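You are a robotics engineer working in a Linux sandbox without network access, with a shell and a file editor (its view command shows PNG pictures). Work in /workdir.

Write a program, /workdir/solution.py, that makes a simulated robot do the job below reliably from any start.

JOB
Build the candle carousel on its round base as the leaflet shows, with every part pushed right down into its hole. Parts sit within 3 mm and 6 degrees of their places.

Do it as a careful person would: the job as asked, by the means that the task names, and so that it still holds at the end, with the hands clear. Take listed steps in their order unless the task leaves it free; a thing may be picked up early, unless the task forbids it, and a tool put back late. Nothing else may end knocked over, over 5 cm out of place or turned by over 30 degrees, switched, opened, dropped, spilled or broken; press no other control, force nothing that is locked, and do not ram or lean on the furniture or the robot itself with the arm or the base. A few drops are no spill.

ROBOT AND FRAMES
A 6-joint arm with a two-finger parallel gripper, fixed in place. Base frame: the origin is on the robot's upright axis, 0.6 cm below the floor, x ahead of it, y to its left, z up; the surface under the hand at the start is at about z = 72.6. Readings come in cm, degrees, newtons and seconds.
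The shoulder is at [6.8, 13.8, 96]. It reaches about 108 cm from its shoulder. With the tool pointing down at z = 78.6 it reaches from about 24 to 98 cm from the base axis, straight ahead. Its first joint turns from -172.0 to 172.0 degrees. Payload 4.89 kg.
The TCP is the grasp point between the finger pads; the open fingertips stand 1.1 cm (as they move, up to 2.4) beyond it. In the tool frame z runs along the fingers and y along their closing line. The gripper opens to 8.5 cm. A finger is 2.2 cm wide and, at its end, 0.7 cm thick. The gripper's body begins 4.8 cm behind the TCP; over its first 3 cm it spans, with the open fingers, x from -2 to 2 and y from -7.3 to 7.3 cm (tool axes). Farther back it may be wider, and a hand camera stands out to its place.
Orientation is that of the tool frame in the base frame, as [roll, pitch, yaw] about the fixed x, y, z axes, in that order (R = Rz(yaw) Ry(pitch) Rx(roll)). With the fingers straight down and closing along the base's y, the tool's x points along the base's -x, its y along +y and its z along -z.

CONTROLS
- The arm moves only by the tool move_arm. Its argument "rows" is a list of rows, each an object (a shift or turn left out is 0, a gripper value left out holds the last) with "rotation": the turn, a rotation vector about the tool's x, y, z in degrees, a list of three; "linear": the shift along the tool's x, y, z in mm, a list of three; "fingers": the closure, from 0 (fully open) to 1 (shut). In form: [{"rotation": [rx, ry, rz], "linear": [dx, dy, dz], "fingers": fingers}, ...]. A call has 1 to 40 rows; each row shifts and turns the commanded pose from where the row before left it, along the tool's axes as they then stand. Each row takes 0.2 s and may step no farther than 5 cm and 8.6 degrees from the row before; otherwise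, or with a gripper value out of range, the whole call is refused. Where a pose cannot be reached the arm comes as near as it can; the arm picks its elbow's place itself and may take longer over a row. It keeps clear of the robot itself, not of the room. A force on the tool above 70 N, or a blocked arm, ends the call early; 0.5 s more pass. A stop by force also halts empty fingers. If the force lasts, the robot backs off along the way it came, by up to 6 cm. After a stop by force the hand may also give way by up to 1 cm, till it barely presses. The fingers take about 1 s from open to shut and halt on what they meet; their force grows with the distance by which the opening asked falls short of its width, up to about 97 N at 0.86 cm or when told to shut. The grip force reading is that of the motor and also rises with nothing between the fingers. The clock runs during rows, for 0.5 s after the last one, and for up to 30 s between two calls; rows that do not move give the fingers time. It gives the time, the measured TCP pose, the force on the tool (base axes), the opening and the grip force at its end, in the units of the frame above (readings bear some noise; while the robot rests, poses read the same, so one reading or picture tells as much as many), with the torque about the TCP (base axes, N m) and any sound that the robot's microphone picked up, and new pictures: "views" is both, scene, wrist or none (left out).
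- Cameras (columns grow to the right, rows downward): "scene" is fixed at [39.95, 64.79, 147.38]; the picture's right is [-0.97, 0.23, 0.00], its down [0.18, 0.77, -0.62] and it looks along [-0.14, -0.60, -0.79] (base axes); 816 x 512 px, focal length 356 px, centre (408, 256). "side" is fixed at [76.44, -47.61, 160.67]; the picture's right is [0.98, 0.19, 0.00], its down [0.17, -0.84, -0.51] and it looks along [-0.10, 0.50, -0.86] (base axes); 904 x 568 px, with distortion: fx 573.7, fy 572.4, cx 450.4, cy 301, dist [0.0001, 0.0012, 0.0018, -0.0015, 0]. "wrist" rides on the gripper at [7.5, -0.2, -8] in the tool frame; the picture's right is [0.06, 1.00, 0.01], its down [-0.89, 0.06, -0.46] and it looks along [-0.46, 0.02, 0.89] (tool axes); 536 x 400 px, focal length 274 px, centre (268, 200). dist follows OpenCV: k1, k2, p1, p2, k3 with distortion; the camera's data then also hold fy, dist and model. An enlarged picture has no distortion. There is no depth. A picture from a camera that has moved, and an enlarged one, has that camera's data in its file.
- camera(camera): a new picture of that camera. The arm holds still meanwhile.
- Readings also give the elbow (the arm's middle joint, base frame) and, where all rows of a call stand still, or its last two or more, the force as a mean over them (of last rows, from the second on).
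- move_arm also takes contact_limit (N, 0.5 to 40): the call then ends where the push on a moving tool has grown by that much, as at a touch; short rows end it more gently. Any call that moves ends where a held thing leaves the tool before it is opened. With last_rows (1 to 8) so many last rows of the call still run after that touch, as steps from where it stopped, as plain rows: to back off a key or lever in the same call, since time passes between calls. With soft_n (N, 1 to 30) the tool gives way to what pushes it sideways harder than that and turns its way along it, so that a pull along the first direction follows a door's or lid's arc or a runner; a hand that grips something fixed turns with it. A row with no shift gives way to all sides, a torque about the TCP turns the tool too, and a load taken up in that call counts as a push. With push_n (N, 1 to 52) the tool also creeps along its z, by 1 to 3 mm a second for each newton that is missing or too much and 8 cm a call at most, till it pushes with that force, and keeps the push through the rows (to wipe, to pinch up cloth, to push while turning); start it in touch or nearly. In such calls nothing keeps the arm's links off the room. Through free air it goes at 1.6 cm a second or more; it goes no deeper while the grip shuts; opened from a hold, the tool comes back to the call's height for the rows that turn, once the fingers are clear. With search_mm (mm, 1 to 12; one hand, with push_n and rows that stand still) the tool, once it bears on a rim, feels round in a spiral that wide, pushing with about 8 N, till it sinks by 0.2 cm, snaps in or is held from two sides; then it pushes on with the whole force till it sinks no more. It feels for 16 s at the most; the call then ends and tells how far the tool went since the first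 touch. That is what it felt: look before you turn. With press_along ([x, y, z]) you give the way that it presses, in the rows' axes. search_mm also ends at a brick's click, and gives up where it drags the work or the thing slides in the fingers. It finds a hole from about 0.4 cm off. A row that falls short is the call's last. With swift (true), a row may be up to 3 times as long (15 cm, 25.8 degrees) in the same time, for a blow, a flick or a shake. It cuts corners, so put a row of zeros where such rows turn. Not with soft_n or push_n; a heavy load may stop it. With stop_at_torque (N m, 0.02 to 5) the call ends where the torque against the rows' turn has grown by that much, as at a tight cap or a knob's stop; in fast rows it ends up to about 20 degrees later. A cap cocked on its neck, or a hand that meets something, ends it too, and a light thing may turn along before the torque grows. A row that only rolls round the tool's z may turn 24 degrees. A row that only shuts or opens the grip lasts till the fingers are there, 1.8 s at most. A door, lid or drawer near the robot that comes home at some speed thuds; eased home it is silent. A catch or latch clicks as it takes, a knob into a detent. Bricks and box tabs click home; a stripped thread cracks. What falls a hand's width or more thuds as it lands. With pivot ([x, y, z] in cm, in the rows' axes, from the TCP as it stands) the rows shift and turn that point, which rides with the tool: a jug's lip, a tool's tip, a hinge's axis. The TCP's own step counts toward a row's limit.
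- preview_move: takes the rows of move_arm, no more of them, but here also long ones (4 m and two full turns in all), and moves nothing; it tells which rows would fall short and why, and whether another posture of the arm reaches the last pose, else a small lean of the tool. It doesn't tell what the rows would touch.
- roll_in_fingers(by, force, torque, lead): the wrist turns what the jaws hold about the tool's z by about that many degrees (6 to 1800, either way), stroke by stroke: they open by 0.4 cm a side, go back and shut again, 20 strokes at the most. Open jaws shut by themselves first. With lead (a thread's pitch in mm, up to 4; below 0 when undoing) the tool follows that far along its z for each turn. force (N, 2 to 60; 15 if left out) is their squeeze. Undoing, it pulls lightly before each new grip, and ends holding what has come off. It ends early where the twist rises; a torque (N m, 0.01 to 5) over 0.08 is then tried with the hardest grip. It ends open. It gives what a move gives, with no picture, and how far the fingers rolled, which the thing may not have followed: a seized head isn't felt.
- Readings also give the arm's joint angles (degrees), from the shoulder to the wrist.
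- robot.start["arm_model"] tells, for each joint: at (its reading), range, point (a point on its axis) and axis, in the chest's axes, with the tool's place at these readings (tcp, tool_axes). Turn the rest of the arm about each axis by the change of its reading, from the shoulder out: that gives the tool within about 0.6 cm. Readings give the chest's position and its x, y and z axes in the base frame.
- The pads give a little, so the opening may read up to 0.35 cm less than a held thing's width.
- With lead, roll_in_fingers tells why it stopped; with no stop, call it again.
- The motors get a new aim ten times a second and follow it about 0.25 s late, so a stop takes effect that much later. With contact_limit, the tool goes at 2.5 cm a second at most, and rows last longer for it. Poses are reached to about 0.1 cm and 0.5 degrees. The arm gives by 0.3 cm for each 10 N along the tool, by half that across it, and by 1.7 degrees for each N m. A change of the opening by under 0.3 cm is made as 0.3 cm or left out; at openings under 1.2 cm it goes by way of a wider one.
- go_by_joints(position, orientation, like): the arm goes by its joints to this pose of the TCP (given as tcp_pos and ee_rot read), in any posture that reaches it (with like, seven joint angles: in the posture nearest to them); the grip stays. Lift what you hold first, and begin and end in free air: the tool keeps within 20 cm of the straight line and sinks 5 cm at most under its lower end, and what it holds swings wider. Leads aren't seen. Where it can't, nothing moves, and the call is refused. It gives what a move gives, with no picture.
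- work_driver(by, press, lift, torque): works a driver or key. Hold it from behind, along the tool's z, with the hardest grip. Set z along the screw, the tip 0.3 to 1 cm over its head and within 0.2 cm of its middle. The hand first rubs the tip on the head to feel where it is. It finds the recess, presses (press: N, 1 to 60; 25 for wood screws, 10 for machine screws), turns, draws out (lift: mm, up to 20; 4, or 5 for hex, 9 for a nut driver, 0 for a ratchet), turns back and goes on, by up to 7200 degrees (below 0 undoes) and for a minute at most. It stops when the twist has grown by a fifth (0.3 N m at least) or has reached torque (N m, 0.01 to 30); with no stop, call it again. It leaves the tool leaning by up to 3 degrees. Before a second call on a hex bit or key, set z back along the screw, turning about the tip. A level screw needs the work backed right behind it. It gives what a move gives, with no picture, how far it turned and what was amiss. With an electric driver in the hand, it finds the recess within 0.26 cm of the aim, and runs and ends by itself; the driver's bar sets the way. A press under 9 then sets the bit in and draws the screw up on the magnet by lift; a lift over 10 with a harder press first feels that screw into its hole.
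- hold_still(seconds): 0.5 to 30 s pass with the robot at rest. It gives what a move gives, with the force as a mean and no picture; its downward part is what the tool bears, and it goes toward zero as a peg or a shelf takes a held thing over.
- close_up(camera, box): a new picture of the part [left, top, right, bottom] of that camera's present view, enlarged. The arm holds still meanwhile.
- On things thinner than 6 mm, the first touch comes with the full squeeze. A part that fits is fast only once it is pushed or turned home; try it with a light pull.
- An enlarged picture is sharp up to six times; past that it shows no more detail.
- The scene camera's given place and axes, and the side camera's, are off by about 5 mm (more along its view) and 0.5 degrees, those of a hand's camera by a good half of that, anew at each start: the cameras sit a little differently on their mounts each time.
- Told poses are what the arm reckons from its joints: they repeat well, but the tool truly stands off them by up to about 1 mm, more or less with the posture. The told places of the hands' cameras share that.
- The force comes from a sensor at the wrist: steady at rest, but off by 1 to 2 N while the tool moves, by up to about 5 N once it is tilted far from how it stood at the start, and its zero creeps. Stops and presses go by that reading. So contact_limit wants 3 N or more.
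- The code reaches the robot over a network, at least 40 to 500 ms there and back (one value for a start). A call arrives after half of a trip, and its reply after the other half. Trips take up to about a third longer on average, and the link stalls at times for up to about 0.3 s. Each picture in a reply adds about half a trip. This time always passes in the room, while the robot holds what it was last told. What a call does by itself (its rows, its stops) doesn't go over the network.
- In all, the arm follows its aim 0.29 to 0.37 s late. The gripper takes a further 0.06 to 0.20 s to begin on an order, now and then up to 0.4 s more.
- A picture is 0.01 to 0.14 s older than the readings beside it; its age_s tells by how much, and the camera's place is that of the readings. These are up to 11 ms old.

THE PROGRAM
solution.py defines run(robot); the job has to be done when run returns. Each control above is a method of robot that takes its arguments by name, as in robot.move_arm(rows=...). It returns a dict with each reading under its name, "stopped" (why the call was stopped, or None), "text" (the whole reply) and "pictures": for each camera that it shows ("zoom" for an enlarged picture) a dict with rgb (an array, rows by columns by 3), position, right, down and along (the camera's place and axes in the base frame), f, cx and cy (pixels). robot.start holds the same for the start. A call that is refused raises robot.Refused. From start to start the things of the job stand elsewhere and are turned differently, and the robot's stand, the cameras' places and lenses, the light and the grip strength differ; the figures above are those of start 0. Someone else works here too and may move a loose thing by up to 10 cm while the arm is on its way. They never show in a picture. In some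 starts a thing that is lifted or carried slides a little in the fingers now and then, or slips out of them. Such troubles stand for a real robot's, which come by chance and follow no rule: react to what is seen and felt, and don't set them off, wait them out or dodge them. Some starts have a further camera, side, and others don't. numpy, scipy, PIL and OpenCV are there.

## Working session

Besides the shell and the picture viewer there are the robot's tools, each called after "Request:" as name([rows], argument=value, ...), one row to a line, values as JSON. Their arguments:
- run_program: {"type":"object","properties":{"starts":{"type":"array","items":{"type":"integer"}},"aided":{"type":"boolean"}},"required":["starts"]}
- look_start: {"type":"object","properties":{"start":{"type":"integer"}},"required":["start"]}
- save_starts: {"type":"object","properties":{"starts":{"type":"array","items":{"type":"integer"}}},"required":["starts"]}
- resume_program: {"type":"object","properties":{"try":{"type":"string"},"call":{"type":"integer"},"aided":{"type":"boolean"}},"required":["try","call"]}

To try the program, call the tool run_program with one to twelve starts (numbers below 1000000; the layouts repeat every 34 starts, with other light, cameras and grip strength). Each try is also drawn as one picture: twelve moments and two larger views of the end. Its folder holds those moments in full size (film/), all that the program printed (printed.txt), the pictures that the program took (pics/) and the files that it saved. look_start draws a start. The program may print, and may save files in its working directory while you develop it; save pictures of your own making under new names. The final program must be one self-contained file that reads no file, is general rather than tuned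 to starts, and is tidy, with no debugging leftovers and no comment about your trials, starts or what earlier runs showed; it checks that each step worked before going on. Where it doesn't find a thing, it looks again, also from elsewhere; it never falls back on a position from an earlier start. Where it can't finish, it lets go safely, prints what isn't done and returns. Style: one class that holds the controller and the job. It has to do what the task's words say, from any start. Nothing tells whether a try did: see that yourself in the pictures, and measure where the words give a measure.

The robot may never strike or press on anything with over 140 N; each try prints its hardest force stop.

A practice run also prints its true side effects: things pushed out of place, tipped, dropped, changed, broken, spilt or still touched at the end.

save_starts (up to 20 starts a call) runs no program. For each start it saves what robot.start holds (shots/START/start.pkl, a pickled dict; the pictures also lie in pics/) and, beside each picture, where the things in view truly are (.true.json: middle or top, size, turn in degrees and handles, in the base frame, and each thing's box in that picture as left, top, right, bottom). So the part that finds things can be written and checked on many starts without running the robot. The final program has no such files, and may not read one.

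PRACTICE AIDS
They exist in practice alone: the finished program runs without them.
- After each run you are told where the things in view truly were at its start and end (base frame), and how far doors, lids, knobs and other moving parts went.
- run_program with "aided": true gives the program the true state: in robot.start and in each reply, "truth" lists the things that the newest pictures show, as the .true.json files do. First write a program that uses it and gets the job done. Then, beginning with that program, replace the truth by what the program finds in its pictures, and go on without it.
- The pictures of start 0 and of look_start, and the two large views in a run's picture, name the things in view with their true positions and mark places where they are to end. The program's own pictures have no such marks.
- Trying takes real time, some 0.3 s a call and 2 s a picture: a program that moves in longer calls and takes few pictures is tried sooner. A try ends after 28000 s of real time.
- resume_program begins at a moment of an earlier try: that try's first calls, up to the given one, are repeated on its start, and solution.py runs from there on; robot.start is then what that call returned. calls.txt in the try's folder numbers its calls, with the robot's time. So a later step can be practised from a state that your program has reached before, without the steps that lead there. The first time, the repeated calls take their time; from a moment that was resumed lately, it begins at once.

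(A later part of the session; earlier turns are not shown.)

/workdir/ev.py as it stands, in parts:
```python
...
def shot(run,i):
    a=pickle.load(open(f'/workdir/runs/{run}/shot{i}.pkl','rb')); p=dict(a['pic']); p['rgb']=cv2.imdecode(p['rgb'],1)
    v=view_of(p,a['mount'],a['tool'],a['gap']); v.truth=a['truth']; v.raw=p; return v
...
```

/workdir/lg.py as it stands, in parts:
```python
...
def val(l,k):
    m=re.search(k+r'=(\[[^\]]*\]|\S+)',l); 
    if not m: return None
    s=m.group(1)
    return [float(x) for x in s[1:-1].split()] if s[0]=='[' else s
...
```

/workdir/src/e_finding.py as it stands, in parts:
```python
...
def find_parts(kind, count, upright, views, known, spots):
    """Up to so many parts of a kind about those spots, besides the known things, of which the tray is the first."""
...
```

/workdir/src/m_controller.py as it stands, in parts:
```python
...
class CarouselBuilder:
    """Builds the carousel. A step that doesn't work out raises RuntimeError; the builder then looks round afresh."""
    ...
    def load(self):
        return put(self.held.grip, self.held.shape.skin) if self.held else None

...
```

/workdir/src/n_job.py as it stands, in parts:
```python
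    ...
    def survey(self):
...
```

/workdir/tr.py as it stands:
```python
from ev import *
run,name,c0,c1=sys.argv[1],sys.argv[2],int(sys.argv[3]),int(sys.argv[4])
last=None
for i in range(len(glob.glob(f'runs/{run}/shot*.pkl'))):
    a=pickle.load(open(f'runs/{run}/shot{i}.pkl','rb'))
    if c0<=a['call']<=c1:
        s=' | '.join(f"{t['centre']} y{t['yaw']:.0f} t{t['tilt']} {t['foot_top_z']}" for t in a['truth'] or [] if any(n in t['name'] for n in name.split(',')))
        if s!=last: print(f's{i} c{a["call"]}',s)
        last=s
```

Request:
run_program(starts=[4103,4139,4175,4212,4248,4283,4301,4337,4374,4393,4423,4469], aided=true)

```text
start 4103: the program ran to its end; ended at 1903 s after 933 calls; force stops 0; side effects: none; picture: runs/035_start4103/film.png
truly, at the start (base frame, cm): carousel turntable middle [79.6, 45.2, 81.8], turned -95.0 degrees; small turned tree middle [37.3, 42.5, 74.9], turned -111.0 degrees; small turned tree middle [40.7, 68.9, 74.9], turned -82.0 degrees; small turned tree middle [46.9, 35.7, 74.9], turned 31.0 degrees; turned pillar middle [82.8, 36.0, 79.9], turned -40.0 degrees; turned pillar middle [86.6, 40.6, 79.9], turned -103.0 degrees; turned pillar middle [86.7, 32.7, 79.9], turned 82.0 degrees; turned pillar middle [90.6, 37.2, 79.9], turned 127.0 degrees; carousel cross middle [73.5, 26.1, 72.5], turned -178.0 degrees; thin candle middle [39.5, 46.9, 75.8], turned -147.0 degrees; thin candle middle [42.8, 50.8, 75.8], turned -109.0 degrees; thin candle middle [52.5, 62.4, 75.8], turned 113.0 degrees; thin candle middle [55.9, 66.4, 75.8], turned 73.0 degrees; vane hub middle [59.2, 27.1, 74.0], turned -91.0 degrees; wooden vane middle [24.7, 53.2, 72.4], turned 9.0 degrees; wooden vane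 middle [34.2, 57.2, 74.1], turned 140.0 degrees
truly, at the end (base frame, cm): carousel turntable middle [60.7, 48.2, 82.4], turned -41.0 degrees; small turned tree middle [59.7, 51.0, 77.1], turned -176.0 degrees; small turned tree middle [63.6, 47.6, 77.1], turned 6.0 degrees; small turned tree middle [58.7, 45.9, 77.1], turned 16.0 degrees; turned pillar middle [60.1, 54.6, 79.9], turned -33.0 degrees; turned pillar middle [67.2, 48.8, 79.9], turned 177.0 degrees; turned pillar middle [54.3, 47.6, 79.9], turned 83.0 degrees; turned pillar middle [61.4, 41.8, 79.9], turned -28.0 degrees; carousel cross middle [60.8, 48.2, 86.3], turned -175.0 degrees; thin candle middle [54.1, 53.7, 77.5], turned -104.0 degrees; thin candle middle [55.3, 41.6, 77.5], turned -129.0 degrees; thin candle middle [66.2, 54.8, 77.5], turned -34.0 degrees; thin candle middle [67.3, 42.7, 77.5], turned 125.0 degrees; vane hub middle [60.7, 48.2, 92.2], turned -103.0 degrees; wooden vane middle [66.4, 50.0, 92.5], turned 17.0 degrees; wooden vane middle [62.1, 54.1, 92.4], turned 77.0 degrees
Not done: 1 x vane not put in

start 4139: the program ran to its end; ended at 1591 s after 778 calls; force stops 0; side effects: none; picture: runs/035_start4139/film.png
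truly, at the start (base frame, cm): carousel turntable middle [91.2, 29.0, 83.1], turned -109.0 degrees; small turned tree middle [42.1, 35.5, 75.2], turned 29.0 degrees; small turned tree middle [60.7, 40.3, 76.1], turned 2.0 degrees; small turned tree middle [59.1, 21.9, 76.1], turned 3.0 degrees; turned pillar middle [93.1, 19.3, 81.1], turned -68.0 degrees; turned pillar middle [97.6, 23.4, 81.1], turned -95.0 degrees; turned pillar middle [96.7, 15.4, 81.1], turned -108.0 degrees; turned pillar middle [101.1, 19.5, 81.1], turned 137.0 degrees; carousel cross middle [80.8, 7.7, 73.6], turned 158.0 degrees; thin candle middle [50.3, 38.5, 77.0], turned -115.0 degrees; thin candle middle [54.8, 39.6, 77.0], turned 174.0 degrees; thin candle middle [66.2, 49.9, 77.0], turned -22.0 degrees; thin candle middle [70.7, 51.2, 77.0], turned -122.0 degrees; vane hub middle [68.9, 17.3, 75.2], turned 24.0 degrees; wooden vane middle [33.7, 47.5, 74.4], turned -38.0 degrees; wooden vane middle [46.9, 47.2, 75.3], turned 132.0 degrees
truly, at the end (base frame, cm): carousel turntable middle [77.0, 17.9, 79.3], turned -65.0 degrees; small turned tree middle [67.5, 27.7, 75.7], turned 177.0 degrees; small turned tree middle [69.9, 31.6, 75.8], turned -14.0 degrees; small turned tree middle [72.8, 24.8, 75.8], turned 130.0 degrees; turned pillar middle [72.6, 40.7, 81.1], turned -74.0 degrees; turned pillar middle [65.6, 34.7, 81.1], turned -124.0 degrees; turned pillar middle [82.0, 12.1, 74.1], turned 171.0 degrees; turned pillar middle [71.6, 27.7, 81.1], turned -161.0 degrees; carousel cross middle [72.5, 14.1, 80.2], turned 143.0 degrees; thin candle middle [50.3, 38.5, 77.0], turned -115.0 degrees; thin candle middle [54.8, 39.6, 77.0], turned 174.0 degrees; thin candle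 middle [66.2, 49.9, 77.0], turned -22.0 degrees; thin candle middle [70.7, 51.2, 77.0], turned -122.0 degrees; vane hub middle [68.8, 17.9, 75.2], turned 22.0 degrees; wooden vane middle [33.6, 47.6, 74.4], turned -38.0 degrees; wooden vane middle [46.9, 47.2, 75.3], turned 132.0 degrees
the pillar isn't where it was
the hand met something
the turntable isn't where it was
the turntable isn't seen in the fingers
Not done: 1 x turntable not put in, 3 x tree not put in, 1 x pillar not put in, 1 x cross not put in, 4 x candle not put in, 1 x hub not put in, 6 x vane not put in

start 4175: the program did not end by itself; ended at 118 s after 77 calls; force stops 0; side effects: none; picture: runs/035_start4175/film.png
truly, at the start (base frame, cm): carousel turntable middle [80.2, 13.1, 83.8], turned -14.0 degrees; small turned tree middle [51.9, 33.8, 76.5], turned -58.0 degrees; small turned tree middle [53.7, 5.9, 76.5], turned 32.0 degrees; small turned tree middle [44.8, 5.9, 75.6], turned 67.0 degrees; turned pillar middle [81.2, 2.9, 81.8], turned 110.0 degrees; turned pillar middle [86.2, 6.6, 81.8], turned -146.0 degrees; turned pillar middle [84.5, -1.5, 81.8], turned -1.0 degrees; turned pillar middle [89.5, 2.2, 81.8], turned -122.0 degrees; carousel cross middle [66.9, -8.1, 74.0], turned 38.0 degrees; thin candle middle [39.5, 24.7, 77.5], turned 179.0 degrees; thin candle middle [43.9, 27.9, 77.5], turned -11.0 degrees; thin candle middle [56.7, 37.4, 77.5], turned 29.0 degrees; thin candle middle [62.6, 38.2, 77.5], turned -47.0 degrees; vane hub middle [34.2, 23.0, 75.6], turned -75.0 degrees; wooden vane middle [28.7, 29.6, 73.7], turned 91.0 degrees; wooden vane middle [42.9, 39.9, 74.2], turned 52.0 degrees
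truly, at the end (base frame, cm): carousel turntable middle [80.2, 13.1, 83.8], turned -14.0 degrees; small turned tree middle [51.9, 33.8, 76.5], turned -58.0 degrees; small turned tree middle [53.7, 5.9, 76.5], turned 32.0 degrees; small turned tree middle [44.8, 5.9, 75.6], turned 67.0 degrees; turned pillar middle [81.2, 2.9, 81.8], turned 110.0 degrees; turned pillar middle [86.2, 6.6, 81.8], turned -146.0 degrees; turned pillar middle [84.5, -1.5, 81.8], turned -1.0 degrees; turned pillar middle [89.5, 2.2, 81.8], turned -122.0 degrees; carousel cross middle [66.9, -8.1, 74.0], turned 38.0 degrees; thin candle middle [39.5, 24.7, 77.5], turned 179.0 degrees; thin candle middle [43.9, 27.9, 77.5], turned -11.0 degrees; thin candle middle [56.7, 37.4, 77.5], turned 29.0 degrees; thin candle middle [62.6, 38.2, 77.5], turned -47.0 degrees; vane hub middle [34.2, 23.0, 75.6], turned -75.0 degrees; wooden vane middle [28.7, 29.6, 73.7], turned 91.0 degrees; wooden vane middle [42.9, 39.9, 74.2], turned 52.0 degrees

start 4212: the program ran to its end; ended at 1364 s after 658 calls; force stops 0; side effects: none; picture: runs/035_start4212/film.png
truly, at the start (base frame, cm): carousel turntable middle [78.5, 25.9, 82.7], turned -105.0 degrees; small turned tree middle [51.5, 16.7, 75.7], turned 132.0 degrees; small turned tree middle [42.9, 39.6, 75.7], turned 115.0 degrees; small turned tree middle [47.7, 10.3, 74.8], turned 164.0 degrees; turned pillar middle [81.9, 16.5, 80.7], turned -151.0 degrees; turned pillar middle [85.7, 21.2, 80.7], turned -160.0 degrees; turned pillar middle [86.0, 13.2, 80.7], turned -39.0 degrees; turned pillar middle [89.8, 17.9, 80.7], turned -177.0 degrees; carousel cross middle [73.1, 4.7, 73.2], turned 84.0 degrees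; thin candle middle [37.6, 26.9, 76.6], turned -37.0 degrees; thin candle middle [40.9, 31.0, 76.6], turned 60.0 degrees; thin candle middle [48.7, 44.2, 76.6], turned -153.0 degrees; thin candle middle [54.0, 47.1, 76.6], turned -126.0 degrees; vane hub middle [58.6, 7.0, 74.8], turned -127.0 degrees; wooden vane middle [26.1, 27.6, 72.9], turned -22.0 degrees; wooden vane middle [32.0, 37.4, 74.9], turned 141.0 degrees
truly, at the end (base frame, cm): carousel turntable middle [59.1, 28.7, 83.3], turned -160.0 degrees; small turned tree middle [58.0, 31.6, 77.9], turned 160.0 degrees; small turned tree middle [57.1, 26.3, 77.9], turned 37.0 degrees; small turned tree middle [62.1, 28.2, 77.9], turned 82.0 degrees; turned pillar middle [52.6, 28.0, 80.7], turned -116.0 degrees; turned pillar middle [58.4, 35.2, 80.7], turned -165.0 degrees; turned pillar middle [59.8, 22.2, 80.7], turned 167.0 degrees; turned pillar middle [65.6, 29.3, 80.7], turned 162.0 degrees; carousel cross middle [59.1, 28.7, 87.3], turned 96.0 degrees; thin candle middle [53.6, 22.0, 78.3], turned 137.0 degrees; thin candle middle [65.9, 23.2, 78.3], turned 61.0 degrees; thin candle middle [64.6, 35.4, 78.3], turned -70.0 degrees; thin candle middle [52.3, 34.2, 78.3], turned -142.0 degrees; vane hub middle [59.1, 28.7, 93.3], turned -99.0 degrees; wooden vane middle [58.2, 22.7, 93.8], turned -99.0 degrees; wooden vane middle [54.4, 32.5, 93.8], turned 141.0 degrees
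The carousel is built.

start 4248: the program ran to its end; ended at 1758 s after 856 calls; force stops 0; side effects: none; picture: runs/035_start4248/film.png
truly, at the start (base frame, cm): carousel turntable middle [92.1, 24.6, 83.5], turned 89.0 degrees; small turned tree middle [64.6, 6.7, 75.6], turned -131.0 degrees; small turned tree middle [61.6, 20.7, 76.5], turned 179.0 degrees; small turned tree middle [66.0, 16.4, 76.5], turned 56.0 degrees; turned pillar middle [94.8, 15.0, 81.6], turned -20.0 degrees; turned pillar middle [99.0, 19.4, 81.6], turned -43.0 degrees; turned pillar middle [98.6, 11.4, 81.6], turned 120.0 degrees; turned pillar middle [104.4, 14.0, 81.6], turned -76.0 degrees; carousel cross middle [84.4, 3.6, 74.0], turned 61.0 degrees; thin candle middle [51.3, 28.7, 77.4], turned 151.0 degrees; thin candle middle [54.2, 35.2, 77.4], turned 167.0 degrees; thin candle middle [65.6, 43.7, 77.4], turned -145.0 degrees; thin candle middle [68.0, 49.4, 77.4], turned 155.0 degrees; vane hub middle [71.0, 7.1, 75.6], turned -80.0 degrees; wooden vane middle [42.3, 27.6, 73.6], turned -47.0 degrees; wooden vane middle [46.6, 39.6, 75.7], turned 137.0 degrees
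truly, at the end (base frame, cm): carousel turntable middle [73.1, 28.8, 84.1], turned 77.0 degrees; small turned tree middle [71.0, 26.6, 78.7], turned -116.0 degrees; small turned tree middle [72.1, 31.8, 78.7], turned -140.0 degrees; small turned tree middle [76.1, 28.2, 78.7], turned -46.0 degrees; turned pillar middle [72.9, 35.4, 81.6], turned -28.0 degrees; turned pillar middle [79.6, 29.0, 81.6], turned 16.0 degrees; turned pillar middle [73.2, 22.3, 81.6], turned 173.0 degrees; turned pillar middle [66.4, 28.6, 81.6], turned -29.0 degrees; carousel cross middle [73.0, 28.9, 88.2], turned 92.0 degrees; thin candle middle [66.7, 34.8, 79.2], turned -174.0 degrees; thin candle middle [67.0, 22.5, 79.2], turned 104.0 degrees; thin candle middle [79.0, 35.1, 79.2], turned -69.0 degrees; thin candle middle [79.4, 22.9, 79.2], turned 141.0 degrees; vane hub middle [73.1, 28.9, 94.1], turned -46.0 degrees; wooden vane middle [78.9, 30.4, 94.6], turned 14.0 degrees; wooden vane middle [74.7, 34.7, 94.5], turned 74.0 degrees
the vane slipped out of the fingers
The carousel is built.

start 4283: the program ran to its end; ended at 1795 s after 907 calls; force stops 0; side effects: none; picture: runs/035_start4283/film.png
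truly, at the start (base frame, cm): carousel turntable middle [78.6, 42.3, 83.5], turned -33.0 degrees; small turned tree middle [40.7, 48.3, 76.6], turned 19.0 degrees; small turned tree middle [39.9, 32.4, 76.6], turned 70.0 degrees; small turned tree middle [53.1, 22.3, 75.7], turned 23.0 degrees; turned pillar middle [82.8, 33.6, 81.5], turned 117.0 degrees; turned pillar middle [86.1, 38.6, 81.5], turned -50.0 degrees; turned pillar middle [87.2, 30.8, 81.5], turned -126.0 degrees; turned pillar middle [90.4, 35.8, 81.5], turned 13.0 degrees; carousel cross middle [73.7, 19.7, 74.2], turned 85.0 degrees; thin candle middle [38.6, 38.8, 77.5], turned 13.0 degrees; thin candle middle [41.4, 43.2, 77.5], turned 33.0 degrees; thin candle middle [48.3, 53.7, 77.5], turned 135.0 degrees; thin candle middle [52.4, 60.2, 77.5], turned -68.0 degrees; vane hub middle [44.8, 28.8, 75.7], turned 0.0 degrees; wooden vane middle [29.0, 43.8, 75.8], turned 147.0 degrees; wooden vane middle [32.0, 48.4, 75.8], turned 147.0 degrees
truly, at the end (base frame, cm): carousel turntable middle [59.4, 42.8, 84.0], turned -30.0 degrees; small turned tree middle [57.8, 40.1, 78.8], turned 90.0 degrees; small turned tree middle [57.8, 45.5, 78.8], turned 77.0 degrees; small turned tree middle [62.3, 42.8, 78.8], turned 116.0 degrees; turned pillar middle [58.0, 49.1, 81.5], turned -90.0 degrees; turned pillar middle [53.0, 41.5, 81.5], turned -70.0 degrees; turned pillar middle [65.7, 44.2, 81.5], turned -88.0 degrees; turned pillar middle [87.2, 31.6, 76.2], turned 10.0 degrees; carousel cross middle [73.7, 19.7, 74.2], turned 85.0 degrees; thin candle middle [38.6, 38.8, 77.5], turned 13.0 degrees; thin candle middle [41.4, 43.2, 77.5], turned 33.0 degrees; thin candle middle [48.3,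 53.8, 77.5], turned 135.0 degrees; thin candle middle [52.4, 60.2, 77.5], turned -68.0 degrees; vane hub middle [44.8, 28.8, 75.7], turned 0.0 degrees; wooden vane middle [29.0, 43.8, 75.8], turned 147.0 degrees; wooden vane middle [32.0, 48.4, 75.8], turned 147.0 degrees
the pillar slipped out of the fingers
a pillar is missing
a pillar is missing
a pillar is missing
a pillar is missing
a pillar is missing
a pillar is missing
Not done: 1 x pillar not put in, 1 x cross not put in, 4 x candle not put in, 1 x hub not put in, 6 x vane not put in

start 4301: the program ran to its end; ended at 1265 s after 504 calls; force stops 0; side effects: none; picture: runs/035_start4301/film.png
truly, at the start (base frame, cm): carousel turntable middle [97.0, 18.2, 75.1], turned -27.0 degrees; small turned tree middle [33.5, 24.9, 75.4], turned -14.0 degrees; small turned tree middle [46.1, 18.2, 76.3], turned 62.0 degrees; small turned tree middle [59.0, 8.2, 74.4], turned -59.0 degrees; turned pillar middle [82.9, 2.7, 81.2], turned 54.0 degrees; turned pillar middle [87.7, 6.2, 81.2], turned -38.0 degrees; turned pillar middle [85.9, -1.5, 81.2], turned -57.0 degrees; turned pillar middle [91.6, -0.1, 81.2], turned 152.0 degrees; carousel cross middle [69.3, -6.2, 73.9], turned 94.0 degrees; thin candle middle [43.0, 25.6, 77.2], turned 34.0 degrees; thin candle middle [50.0, 25.0, 77.2], turned -61.0 degrees; thin candle middle [59.9, 35.3, 77.2], turned 95.0 degrees; thin candle middle [65.2, 36.5, 77.2], turned 131.0 degrees; vane hub middle [59.2, 0.1, 75.4], turned -26.0 degrees; wooden vane middle [36.6, 31.4, 75.5], turned 126.0 degrees; wooden vane middle [41.0, 34.6, 75.5], turned 126.0 degrees
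truly, at the end (base frame, cm): carousel turntable middle [64.4, 19.6, 83.7], turned -53.0 degrees; small turned tree middle [33.5, 24.9, 75.4], turned -14.0 degrees; small turned tree middle [46.1, 18.2, 76.3], turned 62.0 degrees; small turned tree middle [74.6, 6.5, 74.5], turned -11.0 degrees; turned pillar middle [82.9, 2.7, 81.2], turned 54.0 degrees; turned pillar middle [87.7, 6.2, 81.2], turned -38.0 degrees; turned pillar middle [85.9, -1.5, 81.2], turned -57.0 degrees; turned pillar middle [91.6, -0.1, 81.2], turned 152.0 degrees; carousel cross middle [69.3, -6.2, 73.9], turned 94.0 degrees; thin candle middle [43.0, 25.6, 77.2], turned 34.0 degrees; thin candle middle [50.0, 25.0, 77.2], turned -61.0 degrees; thin candle middle [59.9, 35.3, 77.2], turned 95.0 degrees; thin candle middle [65.2, 36.5, 77.2], turned 131.0 degrees; vane hub middle [59.2, 0.1, 75.4], turned -26.0 degrees; wooden vane middle [36.6, 31.4, 75.5], turned 126.0 degrees; wooden vane middle [41.0, 34.6, 75.5], turned 126.0 degrees
Not done: 3 x tree not put in, 4 x pillar not put in, 1 x cross not put in, 4 x candle not put in, 1 x hub not put in, 6 x vane not put in

start 4337: the program ran to its end; ended at 1393 s after 683 calls; force stops 0; side effects: none; picture: runs/035_start4337/film.png
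truly, at the start (base frame, cm): carousel turntable middle [87.6, 11.6, 82.5], turned 111.0 degrees; small turned tree middle [52.5, 11.6, 75.2], turned 39.0 degrees; small turned tree middle [47.4, 18.7, 75.2], turned 24.0 degrees; small turned tree middle [57.8, 32.0, 75.2], turned 122.0 degrees; turned pillar middle [87.4, 1.4, 80.5], turned 75.0 degrees; turned pillar middle [92.9, 4.5, 80.5], turned -179.0 degrees; turned pillar middle [90.2, -3.4, 80.5], turned 174.0 degrees; turned pillar middle [95.6, -0.2, 80.5], turned -14.0 degrees; carousel cross middle [73.0, -6.8, 72.7], turned -9.0 degrees; thin candle middle [48.4, 27.5, 76.2], turned -161.0 degrees; thin candle middle [53.1, 30.2, 76.2], turned 82.0 degrees; thin candle middle [66.9, 38.2, 76.2], turned -37.0 degrees; thin candle middle [71.6, 41.0, 76.2], turned -53.0 degrees; vane hub middle [86.9, 24.6, 74.3], turned -170.0 degrees; wooden vane middle [41.9, 36.8, 74.4], turned 120.0 degrees; wooden vane middle [46.9, 39.7, 74.4], turned 120.0 degrees
truly, at the end (base frame, cm): carousel turntable middle [69.9, 21.3, 83.1], turned -180.0 degrees; small turned tree middle [67.2, 19.7, 77.5], turned -168.0 degrees; small turned tree middle [72.6, 19.7, 77.5], turned -136.0 degrees; small turned tree middle [69.9, 24.5, 77.5], turned 126.0 degrees; turned pillar middle [76.5, 19.6, 80.5], turned 8.0 degrees; turned pillar middle [71.6, 27.9, 80.5], turned 179.0 degrees; turned pillar middle [68.1, 14.7, 80.5], turned 61.0 degrees; turned pillar middle [63.4, 23.0, 80.5], turned -26.0 degrees; carousel cross middle [69.9, 21.3, 87.2], turned -14.0 degrees; thin candle middle [65.4, 29.0, 78.0], turned 25.0 degrees; thin candle middle [62.1, 16.7, 78.0], turned 64.0 degrees; thin candle middle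 [77.7, 25.9, 78.0], turned 133.0 degrees; thin candle middle [74.5, 13.6, 78.0], turned -53.0 degrees; vane hub middle [69.9, 21.3, 93.4], turned -180.0 degrees; wooden vane middle [72.9, 26.7, 94.0], turned 60.0 degrees; wooden vane middle [76.1, 21.3, 94.0], turned 0.0 degrees
The carousel is built.

start 4374: the program ran to its end; ended at 1893 s after 895 calls; force stops 0; side effects: none; picture: runs/035_start4374/film.png
truly, at the start (base frame, cm): carousel turntable middle [84.1, 27.8, 82.8], turned -159.0 degrees; small turned tree middle [34.0, 29.3, 75.0], turned -162.0 degrees; small turned tree middle [53.0, 12.5, 75.0], turned 49.0 degrees; small turned tree middle [46.4, 21.4, 75.8], turned -50.0 degrees; turned pillar middle [87.0, 18.4, 80.9], turned 0.0 degrees; turned pillar middle [91.0, 22.9, 80.9], turned -6.0 degrees; turned pillar middle [92.5, 13.2, 80.9], turned -54.0 degrees; turned pillar middle [94.9, 19.4, 80.9], turned 31.0 degrees; carousel cross middle [77.5, 7.3, 73.4], turned -153.0 degrees; thin candle middle [43.4, 30.8, 76.7], turned 118.0 degrees; thin candle middle [46.9, 34.7, 76.7], turned -50.0 degrees; thin candle middle [59.0, 44.5, 76.7], turned 53.0 degrees; thin candle middle [62.0, 48.4, 76.7], turned 138.0 degrees; vane hub middle [64.1, 11.5, 74.9], turned 32.0 degrees; wooden vane middle [34.6, 37.3, 75.1], turned 138.0 degrees; wooden vane middle [31.0, 47.4, 73.4], turned -131.0 degrees
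truly, at the end (base frame, cm): carousel turntable middle [64.9, 31.5, 83.4], turned -161.0 degrees; small turned tree middle [62.9, 29.2, 78.0], turned -11.0 degrees; small turned tree middle [63.9, 34.4, 78.0], turned 87.0 degrees; small turned tree middle [67.9, 30.9, 78.0], turned -130.0 degrees; turned pillar middle [64.5, 38.1, 80.9], turned 1.0 degrees; turned pillar middle [71.5, 31.8, 80.9], turned -59.0 degrees; turned pillar middle [65.3, 24.9, 80.9], turned 8.0 degrees; turned pillar middle [58.4, 31.1, 80.9], turned 16.0 degrees; carousel cross middle [64.9, 31.5, 87.4], turned -87.0 degrees; thin candle middle [59.1, 25.0, 78.5], turned -168.0 degrees; thin candle middle [71.4, 25.7, 78.5], turned 170.0 degrees; thin candle middle [58.5, 37.3, 78.5], turned 107.0 degrees; thin candle middle [70.7, 37.9, 78.5], turned 128.0 degrees; vane hub middle [64.9, 31.5, 93.4], turned 80.0 degrees; wooden vane middle [60.3, 35.4, 93.9], turned 140.0 degrees; wooden vane middle [59.3, 29.4, 93.9], turned -160.0 degrees
the fingers didn't get the cross
the vane isn't seen in the fingers
The carousel is built.

start 4393: the program ran to its end; ended at 1435 s after 649 calls; force stops 0; side effects: none; picture: runs/035_start4393/film.png
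truly, at the start (base frame, cm): carousel turntable middle [75.4, 29.8, 82.5], turned -40.0 degrees; small turned tree middle [22.5, 32.3, 74.7], turned 165.0 degrees; small turned tree middle [47.1, 11.7, 74.7], turned -150.0 degrees; small turned tree middle [68.4, 45.3, 74.7], turned -60.0 degrees; turned pillar middle [78.5, 20.5, 80.5], turned -40.0 degrees; turned pillar middle [82.4, 25.1, 80.5], turned 48.0 degrees; turned pillar middle [82.5, 17.1, 80.5], turned 25.0 degrees; turned pillar middle [86.4, 21.7, 80.5], turned 80.0 degrees; carousel cross middle [68.5, 7.6, 73.1], turned -177.0 degrees; thin candle middle [34.7, 31.6, 76.4], turned -108.0 degrees; thin candle middle [38.1, 35.6, 76.4], turned 10.0 degrees; thin candle middle [46.5, 49.2, 76.4], turned 89.0 degrees; thin candle middle [49.6, 53.2, 76.4], turned 79.0 degrees; vane hub middle [53.7, 13.0, 74.6], turned -115.0 degrees; wooden vane middle [17.9, 41.4, 73.9], turned -19.0 degrees; wooden vane middle [29.4, 42.1, 74.7], turned 140.0 degrees
truly, at the end (base frame, cm): carousel turntable middle [56.1, 32.9, 83.1], turned -40.0 degrees; small turned tree middle [54.2, 30.6, 77.7], turned -65.0 degrees; small turned tree middle [59.2, 32.4, 77.7], turned 138.0 degrees; small turned tree middle [55.1, 35.8, 77.7], turned -72.0 degrees; turned pillar middle [55.6, 39.4, 80.5], turned 92.0 degrees; turned pillar middle [49.6, 32.4, 80.5], turned 82.0 degrees; turned pillar middle [62.7, 33.5, 80.6], turned 53.0 degrees; turned pillar middle [56.7, 26.4, 80.5], turned 124.0 degrees; carousel cross middle [56.1, 32.9, 87.1], turned -175.0 degrees; thin candle middle [50.6, 26.3, 78.2], turned 56.0 degrees; thin candle middle [49.5, 38.5, 78.2], turned -154.0 degrees; thin candle middle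 [61.7, 39.5, 78.2], turned -132.0 degrees; thin candle middle [62.7, 27.4, 78.2], turned 79.0 degrees; vane hub middle [56.2, 32.9, 93.0], turned -100.0 degrees; wooden vane middle [50.5, 30.9, 93.6], turned -160.0 degrees; wooden vane middle [57.3, 38.9, 93.6], turned 80.0 degrees
The carousel is built.

start 4423: the program ran to its end; ended at 1722 s after 872 calls; force stops 0; side effects: none; picture: runs/035_start4423/film.png
truly, at the start (base frame, cm): carousel turntable middle [81.5, 31.2, 83.3], turned 10.0 degrees; small turned tree middle [47.4, 26.2, 77.5], turned -165.0 degrees; small turned tree middle [58.7, 20.9, 76.6], turned -89.0 degrees; small turned tree middle [44.3, 22.3, 75.8], turned -130.0 degrees; turned pillar middle [84.3, 22.1, 81.4], turned -41.0 degrees; turned pillar middle [88.2, 26.5, 81.4], turned -137.0 degrees; turned pillar middle [88.1, 18.8, 81.4], turned 23.0 degrees; turned pillar middle [92.0, 23.1, 81.4], turned 122.0 degrees; carousel cross middle [75.6, 11.6, 74.2], turned 34.0 degrees; thin candle middle [41.3, 35.7, 77.5], turned 46.0 degrees; thin candle middle [46.8, 34.8, 77.5], turned -114.0 degrees; thin candle middle [57.2, 46.8, 77.5], turned 38.0 degrees; thin candle middle [57.0, 54.2, 77.5], turned 167.0 degrees; vane hub middle [55.9, 12.9, 75.4], turned -137.0 degrees; wooden vane middle [33.8, 39.8, 75.8], turned 139.0 degrees; wooden vane middle [37.4, 43.9, 75.8], turned 139.0 degrees
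truly, at the end (base frame, cm): carousel turntable middle [63.0, 34.5, 83.9], turned -41.0 degrees; small turned tree middle [62.1, 37.3, 78.7], turned -134.0 degrees; small turned tree middle [65.9, 33.9, 78.7], turned -163.0 degrees; small turned tree middle [61.1, 32.3, 78.7], turned 24.0 degrees; turned pillar middle [62.7, 40.8, 81.4], turned -53.0 degrees; turned pillar middle [69.3, 34.9, 81.4], turned -159.0 degrees; turned pillar middle [63.4, 28.3, 81.4], turned -123.0 degrees; turned pillar middle [56.8, 34.1, 81.4], turned 113.0 degrees; carousel cross middle [63.0, 34.5, 87.7], turned 94.0 degrees; thin candle middle [69.3, 28.9, 79.1], turned 52.0 degrees; thin candle middle [68.5, 40.8, 79.1], turned -150.0 degrees; thin candle middle [56.8, 40.0, 79.1], turned 83.0 degrees; thin candle middle [57.6, 28.3, 79.1], turned 56.0 degrees; vane hub middle [63.0, 34.5, 93.4], turned -102.0 degrees; wooden vane middle [61.7, 28.9, 94.0], turned -102.0 degrees; wooden vane middle [57.5, 32.8, 94.0], turned -162.0 degrees
the pillar slipped out of the fingers
the cross isn't seen in the fingers
The carousel is built.

start 4469: the program ran to its end; ended at 1574 s after 719 calls; force stops 0; side effects: none; picture: runs/035_start4469/film.png
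truly, at the start (base frame, cm): carousel turntable middle [81.8, 23.3, 83.1], turned 92.0 degrees; small turned tree middle [37.8, 24.7, 76.2], turned -44.0 degrees; small turned tree middle [54.3, 17.0, 76.2], turned 168.0 degrees; small turned tree middle [46.5, 16.2, 76.2], turned -150.0 degrees; turned pillar middle [84.4, 14.0, 81.2], turned 105.0 degrees; turned pillar middle [88.4, 18.3, 81.2], turned 64.0 degrees; turned pillar middle [88.1, 10.5, 81.2], turned -115.0 degrees; turned pillar middle [92.2, 14.8, 81.2], turned -4.0 degrees; carousel cross middle [71.9, 1.8, 73.8], turned 20.0 degrees; thin candle middle [42.0, 27.3, 77.1], turned -154.0 degrees; thin candle middle [45.6, 31.1, 77.1], turned 18.0 degrees; thin candle middle [54.8, 44.4, 77.1], turned 76.0 degrees; thin candle middle [59.5, 45.7, 77.1], turned 50.0 degrees; vane hub middle [53.2, 10.1, 75.3], turned 41.0 degrees; wooden vane middle [24.5, 40.2, 74.1], turned 136.0 degrees; wooden vane middle [37.4, 37.9, 75.5], turned 137.0 degrees
truly, at the end (base frame, cm): carousel turntable middle [63.1, 27.3, 83.7], turned -163.0 degrees; small turned tree middle [61.0, 25.1, 78.4], turned 19.0 degrees; small turned tree middle [62.2, 30.2, 78.4], turned -165.0 degrees; small turned tree middle [66.0, 26.7, 78.4], turned 127.0 degrees; turned pillar middle [56.7, 27.2, 81.2], turned 102.0 degrees; turned pillar middle [63.1, 21.0, 81.2], turned 92.0 degrees; turned pillar middle [69.5, 27.5, 81.2], turned -75.0 degrees; turned pillar middle [63.0, 33.7, 81.2], turned 103.0 degrees; carousel cross middle [63.1, 27.3, 87.6], turned 1.0 degrees; thin candle middle [68.8, 33.4, 78.8], turned -158.0 degrees; thin candle middle [57.2, 21.2, 78.8], turned 148.0 degrees; thin candle middle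 [69.2, 21.5, 78.8], turned 98.0 degrees; thin candle middle [57.0, 33.2, 78.8], turned 15.0 degrees; vane hub middle [63.0, 27.4, 93.4], turned 74.0 degrees; wooden vane middle [57.3, 25.9, 93.9], turned -166.0 degrees; wooden vane middle [64.7, 33.0, 93.8], turned 74.0 degrees
The carousel is built.
```

```bash
cd /workdir; tail -5 runs/035_start4175/log.txt | cut -c1-200; cat runs/035_start4175/printed.txt | tail; tail -3 runs/035_start4175/calls.txt; python3 lg.py 035_start4139 035_start4301; python3 lg.py 035_start4103 | tail -22
```

```text
== turntable 0 call 1 parts 0 real 1 cpu 0
75 113.3 s preview_move
76 116.8 s move_arm
77 117.2 s close_up
# 035_start4139
turn0 c1
turn0 c77 #1 t30 $0.7 d-1.31 p-0.04/10 s0.86 #14 SORT n1 
tree0 c112 #15 t20 $2.0 d-0.65 p-0.06/6 p-0.06/7 s0.70
tree1 c138 #28 t20 $2.0 d-0.60 p0.04/6 s0.68
tree2 c161 #40 t20 $2.2 d-0.08 d-0.52 p0.14/8 p0.11/12 s0.68 #59 SORT n4 
pill0 c198 #60 t20 $0.3 d-1.24 p0.00/14 s0.58
pill1 c220 #71 t20 $0.3 d-1.29 p-0.04/13 s0.60
pill2 c243 #82 t20 $0.6 d-1.22 p0.02/14 s0.58
pill3 c265 #93 t20 $0.8 d-1.20 p0.05/14 s0.62 #113 SORT n8 
cros0 c300 #114 t0 $1.4 SLID#116[-0.04, 0.06, 0.17] d-0.38 p5.75/24 p2.04/25 p0.02/26 129 c330 NOTE top=1.00 down=-0.03 p0.69/22 p0.71/24 p0.71/36 p0.68/49 s0.35 #147 SORT n8 cr0.71
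pill3 c355 #169 SORT n8 cr0.70
pill3 c421 170 c422 NOTE top=1.19 down=0.70 p0.68/32 p0.68/38 p0.66/49 p0.66/52 #185 SORT n8 cr0.66
pill3 c446 186 c447 NOTE top=1.16 down=0.66 p0.68/32 p0.68/38 p0.68/50 p0.68/52 #201 SORT n8 cr0.66
pill3 c472 202 c473 NOTE top=1.21 down=0.66 p0.68/34 p0.68/38 p0.66/50 p0.66/52 #217 SORT n8 cr0.68
pill3 c497 #218 t36 $3.5 219 c501 TROUBLE what=the pillar isn't where it was
pill3 c501 #241 SORT n8 cr0.68
pill3 c567 #242 t37 $4.9 246 c580 TROUBLE what=the hand met something
pill3 c580 247 c598 laid parts=20 moved=3.68
pill3 c598 low:turntable0.06 low:tree0.05 low:tree0.05 low:tree0.12 low:cross0.07 #269 SORT n3 
turn0 c664 #270 t19 $19.6 skew90.00 273 c690 laid parts=20 moved=8.61
turn0 c690 #274 t68 $4.5 275 c694 TROUBLE what=the turntable isn't where it was
turn0 c694 low:pillar0.15 low:cross0.10 #297 SORT n3 
turn0 c760 #298 t75 $11.1 301 c770 TROUBLE what=the turntable isn't seen in the fingers
None3 c778 parts 20 real 2717 cpu 413
# 035_start4301
turn0 c1
turn0 c77 #1 t38 $19.3 skew90.00 4 c103 laid parts=20 moved=8.13
turn0 c103 #5 t45 $3.6 d-1.26 p-0.03/9 s0.67 #18 SORT n1 
tree0 c137 #19 t11 $16.1 22 c163 laid parts=20 moved=1.78
tree0 c163 #23 t22 $16.4 26 c189 laid parts=20 moved=1.83
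tree0 c189 #27 t11 $16.0 30 c215 laid parts=20 moved=1.85
tree0 c215 #31 t22 $16.5 34 c241 laid parts=20 moved=1.81
tree0 c241 #35 t22 $16.2 38 c267 laid parts=20 moved=1.87
tree0 c267 #39 t22 $16.1 42 c293 laid parts=20 moved=1.87
tree0 c293 #43 t22 $16.4 46 c319 laid parts=20 moved=1.82
tree0 c319 #47 t22 $16.4 50 c345 laid parts=20 moved=1.83
tree0 c345 #51 t11 $16.0 54 c371 laid parts=20 moved=1.79
tree0 c371 #55 t12 $16.0 58 c397 laid parts=20 moved=1.79
tree0 c397 #59 t21 $16.3 62 c423 laid parts=20 moved=1.80
tree0 c423 #63 t22 $16.2 66 c449 laid parts=20 moved=1.84
tree0 c449 #67 t23 $16.4 70 c475 laid parts=20 moved=1.89
tree0 c475 #71 t22 $16.2 74 c501 laid parts=20 moved=1.85
None1 c504 parts 20 real 2167 cpu 527
vane1 c516 #241 t3 $2.5 d-1.19 p0.01/7 s0.68
vane2 c538 #252 t36 $9.2 255 c564 laid parts=20 moved=0.47
vane2 c564 #256 t36 $4.2 d-1.10 p0.06/6 p0.06/7 s0.71
vane3 c587 #268 t11 $9.3 skew25.00 d-1.23 p-0.04/7 s0.80
vane4 c610 281 c628 laid parts=20 moved=2.56
vane4 c628 #282 t18 $9.2 skew45.00 285 c655 laid parts=20 moved=0.46
vane4 c655 #286 t31 $2.8 d-1.34 p-0.19/5 p-0.19/7 s0.67
vane5 c678 300 c696 laid parts=20 moved=1.34
vane5 c696 303 c714 laid parts=20 moved=2.29
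vane5 c714 306 c732 laid parts=20 moved=0.75
vane5 c732 309 c750 laid parts=20 moved=0.43
vane5 c750 312 c768 laid parts=20 moved=0.17
vane5 c768 315 c786 laid parts=20 moved=0.34
vane5 c786 318 c804 laid parts=20 moved=0.28
vane5 c804 321 c822 laid parts=20 moved=0.36
vane5 c822 324 c840 laid parts=20 moved=0.45
vane5 c840 327 c858 laid parts=20 moved=0.61
vane5 c858 330 c876 laid parts=20 moved=0.76
vane5 c876 333 c894 laid parts=20 moved=1.11
vane5 c894 336 c912 laid parts=20 moved=0.73
vane5 c912 339 c930 laid parts=20 moved=0.28
None19 c933 parts 20 real 3063 cpu 258
```

```bash
cd /workdir && ls runs/035_start4175 | tr '\n' ' '; cat > q49.py <<'E'
from ev import *
import faulthandler; faulthandler.enable(); faulthandler.dump_traceback_later(300,exit=True)
run=sys.argv[1]
n=len(glob.glob(f'runs/{run}/shot*.pkl'))
b=CarouselBuilder.__new__(CarouselBuilder); b.fixed,b.parts=[],[]; b.tray=b.base=b.leaflet=b.held=b.palette=None
b.mount,b.scale,b.failures=np.eye(4),1.0,0; b.tool=np.eye(4); b.chance=np.random.default_rng(0)
it=iter(range(n))
import json
from PIL import Image
def pic(name):
    j=json.load(open(f'runs/{run}/pics/000_{name}.json')); j['rgb']=np.array(Image.open(f'runs/{run}/pics/000_{name}.png').convert('RGB')); return j
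b.robot=Record(start=dict(pictures={k:pic(k) for k in('scene','side') if os.path.exists(f'runs/{run}/pics/000_{k}.json')}))
b.slide=b.fingers=lambda *a,**k:None
b.picture=b.look=lambda *a,**k:shot(run,next(it))
find_parts.__globals__['DBG']=1
t=time.time(); b.survey(); print(len(b.parts),time.time()-t)
import resource; print(resource.getrusage(resource.RUSAGE_SELF).ru_maxrss/1e3,'MB')
E
OMP_NUM_THREADS=1 timeout 400 python3 q49.py 035_start4175 2>&1 | tail -40 | cut -c1-180
```

```text
calls.txt film film.png log.txt pics printed.txt shot0.pkl shot1.pkl shot10.pkl shot11.pkl shot12.pkl shot13.pkl shot14.pkl shot15.pkl shot16.pkl shot17.pkl shot18.pkl shot19.pkl shot2.pkl shot20.pkl shot21.pkl shot22.pkl shot23.pkl shot24.pkl shot3.pkl shot4.pkl shot5.pkl shot6.pkl shot7.pkl shot8.pkl shot9.pkl solution.py state1.pkl turntable True 0.96 [ 10.5 -17.2  10.2] [0.75] [0.94 0.06]
candle True 1.01 [11.2 13.3  4. ] [0.74 0.73 0.72 0.76 0.73] [1.   0.11]
candle True 0.95 [ 6.  16.2  4.1] [0.73 0.73 0.76 0.74 0.73] [0.92 0.14]
candle True 0.94 [-15.4  16.2   4.1] [0.73 0.77] [0.85 0.1 ]
candle True 0.94 [-15.4  16.2   4.1] [0.73] [0.9  0.28]
cross True 0.95 [-12.8 -26.4   0.6] [0.72] [0.94 0.16]
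tree True 1.08 [-0.  16.2  3.3] [0.6  0.54 0.5 ] [1.06 0.17]
tree True 0.98 [-15.1  -7.4   3.2] [0.53 0.5 ] [0.97 0.57]
tree True 0.93 [-22.2  -2.1   2.3] [0.5] [0.91 0.47]
hub True 0.91 [-20.6  18.    1.3] [0.5] [0.9  0.83]
vane True 0.81 [14.  27.3  0.5] [0.78 0.72 0.8  0.77] [ 0.98 31.54]
vane True 0.74 [ 6.8 29.8  2.5] [0.72 0.77 0.8  0.76] [ 0.98 31.51]
vane False 1.02 [-1.5 27.3  0.7] [0.77 0.74 0.74 0.78 0.73 0.77] [ 0.98 31.69]
vane False 0.97 [14.  27.3  0.6] [0.72 0.78 0.71 0.79 0.79 0.72 0.73 0.79 0.78 0.71 0.71 0.79] [ 0.87 23.2 ]
vane False 0.82 [-19.9  28.6   0.4] [0.69 0.76 0.69 0.76 0.77 0.69 0.69 0.77 0.76 0.69 0.76 0.69] [ 0.75 31.16]
vane False 0.77 [ 6.8 29.6  2.3] [0.72 0.66 0.72 0.66 0.72 0.66 0.66 0.72 0.66 0.72 0.65 0.72] [0.72 3.44]
vane False 0.93 [16.3  5.9  0.9] [0.67 0.74 0.74 0.67 0.73 0.65] [ 0.92 62.84]
vane False 0.95 [-5.6 38.6 -0. ] [0.74 0.8  0.73 0.8 ] [ 0.89 31.  ]
pillar True 0.47 [ 11.7 -31.5   7.4] [0.53 0.57 0.57 0.53 0.32 0.34] [0.45 0.15]
pillar True 0.47 [ 11.7 -31.5   7.5] [0.57 0.52 0.32] [0.44 0.08]
pillar True 0.35 [  5.1 -25.8   7.5] [0.52 0.53 0.33 0.24 0.2 ] [0.31 0.07]
pillar True 0.15 [  4.3 -31.4   7.4] [0.21 0.5 ] [0.08 0.17]
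20 49.76205348968506
507.52 MB
```

```bash
cd /workdir && sed -n '/^114 /,/^148 /p' runs/035_start4139/log.txt | cut -c1-190; OMP_NUM_THREADS=1 python3 tr.py 035_start4139 cross,pillar 300 356 | cut -c1-330; OMP_NUM_THREADS=1 python3 ev.py 035_start4139 116 120 135 137 147 169
```

```text
114 c304 before support=0.67 move=[0.03 0.01 0.00] tilt=0.25 cost=1.43 skew=0.00 grip=[0.00 -0.00 2.21] axis=[-0.00 0.00 -1.00]
115 c307 shut error=[-0.04 0.02 0.04] gap=-0.02 force=[0.19 0.29 0.57] squeeze=14.70
116 c309 grip slid=True support=[0.55 0.67] move=[-0.04 0.06 0.17] turn=[0.04 -0.13 -0.26]
117 c312 grip slid=False support=[0.60 0.60] move=[0.00 0.00 -0.00] turn=[-0.01 0.06 -0.02]
118 c314 holder support=0.75 samples=177 move=[0.04 0.04 -0.05] turn=[0.00 0.00 -0.03]
119 c314 grip slid=False support=[0.63 0.63] move=[0.02 -0.01 0.00] turn=[0.03 -0.01 -0.01]
120 c315 holder support=0.70 samples=160 move=[0.03 -0.01 0.02] turn=[-0.20 -0.17 -0.00]
121 c319 down nudge=[0.00 0.00 0.00] off=[0.02 -0.03 -0.38] force=[0.19 -0.06 0.68]
122 c321 push off=[0.10 0.04 5.75] force=[-1.11 -1.56 24.18] gap=5.11 squeeze=45.60
123 c322 grip slid=False support=[0.61 0.61] move=[0.01 -0.00 0.00] turn=[-0.04 0.02 -0.04]
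124 c323 push off=[0.00 0.03 2.04] force=[-0.91 0.24 25.38] gap=5.11 squeeze=45.40
125 c324 grip slid=False support=[0.65 0.65] move=[0.02 0.00 -0.00] turn=[0.05 0.01 0.08]
126 c325 push off=[0.00 0.04 0.02] force=[-0.41 0.94 26.28] gap=5.11 squeeze=44.00
127 c326 grip slid=False support=[0.62 0.64] move=[-0.05 0.01 -0.00] turn=[0.04 1.08 -0.21]
128 c327 ease off=-0.01 force=[0.69 0.44 4.98]
129 c330 NOTE top=1.00 down=-0.03
130 c337 push off=[0.17 0.03 0.69] force=[-0.20 -0.48 22.07]
131 c338 push off=[0.20 0.04 0.71] force=[-1.08 -0.43 23.97]
132 c339 push off=[0.22 0.07 0.71] force=[-3.26 0.07 35.64]
133 c340 push off=[0.28 0.12 0.68] force=[-3.85 0.64 49.14]
134 c341 ease off=0.07 force=[-0.60 0.48 16.50]
135 c343 holder support=0.72 samples=132 move=[0.05 0.03 -0.01] turn=[0.00 0.00 -0.04]
136 c343 seated support=[0.35] off=[0.01 0.05 0.08] turn=[-0.00 3.29 2.13]
137 c355 review kind=base support=0.64 first=0.64 moved=0.05
138 c355 review kind=turntable support=0.58 samples=669 moved=0.67
139 c355 review kind=tree support=0.53 samples=467 moved=0.15
140 c355 review kind=tree support=0.55 samples=463 moved=0.15
141 c355 review kind=tree support=0.56 samples=585 moved=0.21
142 c355 review kind=pillar support=0.64 samples=662 moved=0.22
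143 c355 review kind=pillar support=0.59 samples=629 moved=0.23
144 c355 review kind=pillar support=0.46 samples=603 moved=0.33
145 c355 review kind=pillar support=0.38 samples=610 moved=1.25
146 c355 review kind=cross support=0.58 samples=960 moved=1.30
147 c355 sorted proud=tu-0.01 cr0.71 tr0.01 tr0.01 tr0.01 pi0.05 pi0.06 pi0.06 parts=20
== pillar 3 call 355 parts 20 real 1353 cpu 118
148 c421 review kind=base support=0.67 first=0.67 moved=0.03
s76 c300 [72.8, 41.1, 81.1] y-73 t0 [73.4, 88.8] | [65.9, 34.9, 81.1] y-121 t0 [73.4, 88.8] | [79.0, 34.2, 81.1] y-43 t0 [73.4, 88.8] | [72.1, 28.0, 81.1] y-161 t0 [73.4, 88.8] | [80.8, 7.7, 73.6] y158 t0 [73.2, 74.1]
s78 c309 [72.8, 41.1, 81.1] y-73 t0 [73.4, 88.8] | [65.9, 34.9, 81.1] y-121 t0 [73.4, 88.8] | [79.0, 34.2, 81.1] y-43 t0 [73.4, 88.8] | [72.1, 28.0, 81.1] y-161 t0 [73.4, 88.8] | [80.7, 7.7, 76.6] y158 t0 [76.1, 77.1]
s79 c312 [72.8, 41.1, 81.1] y-73 t0 [73.4, 88.8] | [65.9, 34.9, 81.1] y-121 t0 [73.4, 88.8] | [79.0, 34.2, 81.1] y-43 t0 [73.4, 88.8] | [72.1, 28.0, 81.1] y-161 t0 [73.4, 88.8] | [72.5, 34.5, 96.1] y177 t1 [95.5, 96.7]
s80 c314 [72.8, 41.1, 81.1] y-73 t0 [73.4, 88.8] | [65.9, 34.9, 81.1] y-121 t0 [73.4, 88.8] | [79.0, 34.2, 81.1] y-43 t0 [73.4, 88.8] | [72.1, 28.0, 81.1] y-161 t0 [73.4, 88.8] | [70.4, 36.7, 94.7] y178 t1 [94.1, 95.3]
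s81 c315 [72.8, 41.1, 81.1] y-73 t0 [73.4, 88.8] | [65.9, 34.9, 81.1] y-121 t0 [73.4, 88.8] | [79.0, 34.2, 81.1] y-43 t0 [73.4, 88.8] | [72.1, 28.0, 81.1] y-161 t0 [73.4, 88.8] | [70.4, 36.6, 94.7] y178 t1 [94.1, 95.3]
s82 c322 [72.8, 41.1, 81.1] y-73 t0 [73.4, 88.8] | [65.9, 34.9, 81.1] y-121 t0 [73.4, 88.8] | [79.0, 34.2, 81.1] y-43 t0 [73.4, 88.8] | [72.1, 28.0, 81.1] y-161 t0 [73.4, 88.8] | [72.6, 34.6, 93.4] y178 t0 [92.9, 94.0]
s83 c324 [72.8, 41.1, 81.1] y-73 t0 [73.4, 88.8] | [65.9, 34.9, 81.1] y-121 t0 [73.4, 88.8] | [79.0, 34.2, 81.1] y-43 t0 [73.4, 88.8] | [72.1, 28.0, 81.1] y-161 t0 [73.4, 88.8] | [72.5, 34.5, 89.7] y178 t0 [89.2, 90.2]
s84 c326 [72.8, 41.1, 81.1] y-74 t0 [73.4, 88.8] | [65.9, 34.9, 81.1] y-121 t0 [73.4, 88.8] | [79.0, 34.2, 81.1] y-43 t0 [73.4, 88.8] | [72.1, 28.0, 81.1] y-161 t0 [73.4, 88.8] | [72.4, 34.6, 87.7] y177 t1 [87.1, 88.3]
s85 c343 [72.6, 41.1, 81.2] y-72 t1 [73.4, 88.9] | [65.9, 34.7, 81.1] y-122 t0 [73.4, 88.9] | [79.4, 34.5, 82.4] y-41 t5 [74.6, 90.2] | [72.2, 28.0, 81.2] y-161 t1 [73.4, 88.9] | [72.4, 34.6, 88.4] y180 t5 [87.2, 89.5]Traceback (most recent call last):
  File "/workdir/ev.py", line 18, in <module>
    v,th,al,e=event(run,int(a)); ims.append(overlay(v,th,[t for t in al if all(t.kind!=q.kind or apart(t.shape,t.pose,q.pose)>1.5 for q in th)],2)); lab.append(a+e['tag'])
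              ~~~~~^^^^^^^^^^^^
  File "/workdir/ev.py", line 11, in event
    e=pickle.load(open(f'/workdir/runs/{run}/ev{n}.pkl','rb')); v=shot(run,e['shot']); v.colours=colours_in(v,Record(**state(run)['palette']))
                  ~~~~^^^^^^^^^^^^^^^^^^^^^^^^^^^^^^^^^^^^^^^
FileNotFoundError: [Errno 2] No such file or directory: '/workdir/runs/035_start4139/ev137.pkl'
```

```bash
cd /workdir && sed -n 318,344p runs/035_start4139/calls.txt | tr '\n' ';'; echo; ls -l --time-style=full-iso runs/035_start*/film.png runs/035_start4175/shot24.pkl runs/035_start4175/calls.txt | awk '{print $7,$9}'; cat > q50.py <<'E'
import glob
from lg import val
for r in sorted(glob.glob('runs/03[25]_*')):
    T={int(l.split()[0]):float(l.split()[1]) for l in open(r+'/calls.txt') if l[0].isdigit()}
    L=open(r+'/log.txt').read().split('\n')
    for i,l in enumerate(L):
        if ' ease ' in l and 'top=' in L[i+1]:
            c=int(l.split()[1][1:]); print(r[5:],[round(T[k]-T[k-1],1) for k in range(c,c+4)],val(l,'force'),val(L[i-2],'gap'),val(L[i-2],'squeeze'),val(L[i-2],'force')[2],val(L[i+2],'off'))
E
python3 q50.py
```

```text
318 634.6 s move_arm;319 636.8 s move_arm;320 638.2 s move_arm;321 640.0 s move_arm;322 640.3 s close_up;323 644.0 s move_arm;324 644.4 s close_up;325 650.0 s move_arm;326 650.4 s close_up;327 656.7 s move_arm;328 658.5 s move_arm;329 661.5 s move_arm;330 663.6 s move_arm;331 663.9 s preview_move;332 666.7 s move_arm;333 669.5 s move_arm;334 670.9 s move_arm;335 673.1 s move_arm;336 674.7 s move_arm;337 676.7 s move_arm;338 678.7 s move_arm;339 680.7 s move_arm;340 682.7 s move_arm;341 685.8 s move_arm;342 690.0 s move_arm;343 690.4 s close_up;344 691.6 s preview_move;
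00:00:00.000000000 runs/035_start4103/film.png
00:00:00.000000000 runs/035_start4139/film.png
00:00:00.000000000 runs/035_start4175/calls.txt
00:00:00.000000000 runs/035_start4175/film.png
00:57:51.484069630 runs/035_start4175/shot24.pkl
00:00:00.000000000 runs/035_start4212/film.png
00:00:00.000000000 runs/035_start4248/film.png
00:00:00.000000000 runs/035_start4283/film.png
00:00:00.000000000 runs/035_start4301/film.png
00:00:00.000000000 runs/035_start4337/film.png
00:00:00.000000000 runs/035_start4374/film.png
00:00:00.000000000 runs/035_start4393/film.png
00:00:00.000000000 runs/035_start4423/film.png
00:00:00.000000000 runs/035_start4469/film.png
032_start1005 [2.3, 1.3, 2.9, 1.8] [0.25, 0.56, 3.68] 5.20 55.00 13.78 [0.07, -0.01, 0.11]Traceback (most recent call last):
  File "/workdir/q50.py", line 8, in <module>
    c=int(l.split()[1][1:]); print(r[5:],[round(T[k]-T[k-1],1) for k in range(c,c+4)],val(l,'force'),val(L[i-2],'gap'),val(L[i-2],'squeeze'),val(L[i-2],'force')[2],val(L[i+2],'off'))
                                                                                                                                             ~~~~~~~~~~~~~~~~~~~^^^
TypeError: 'NoneType' object is not subscriptable
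```

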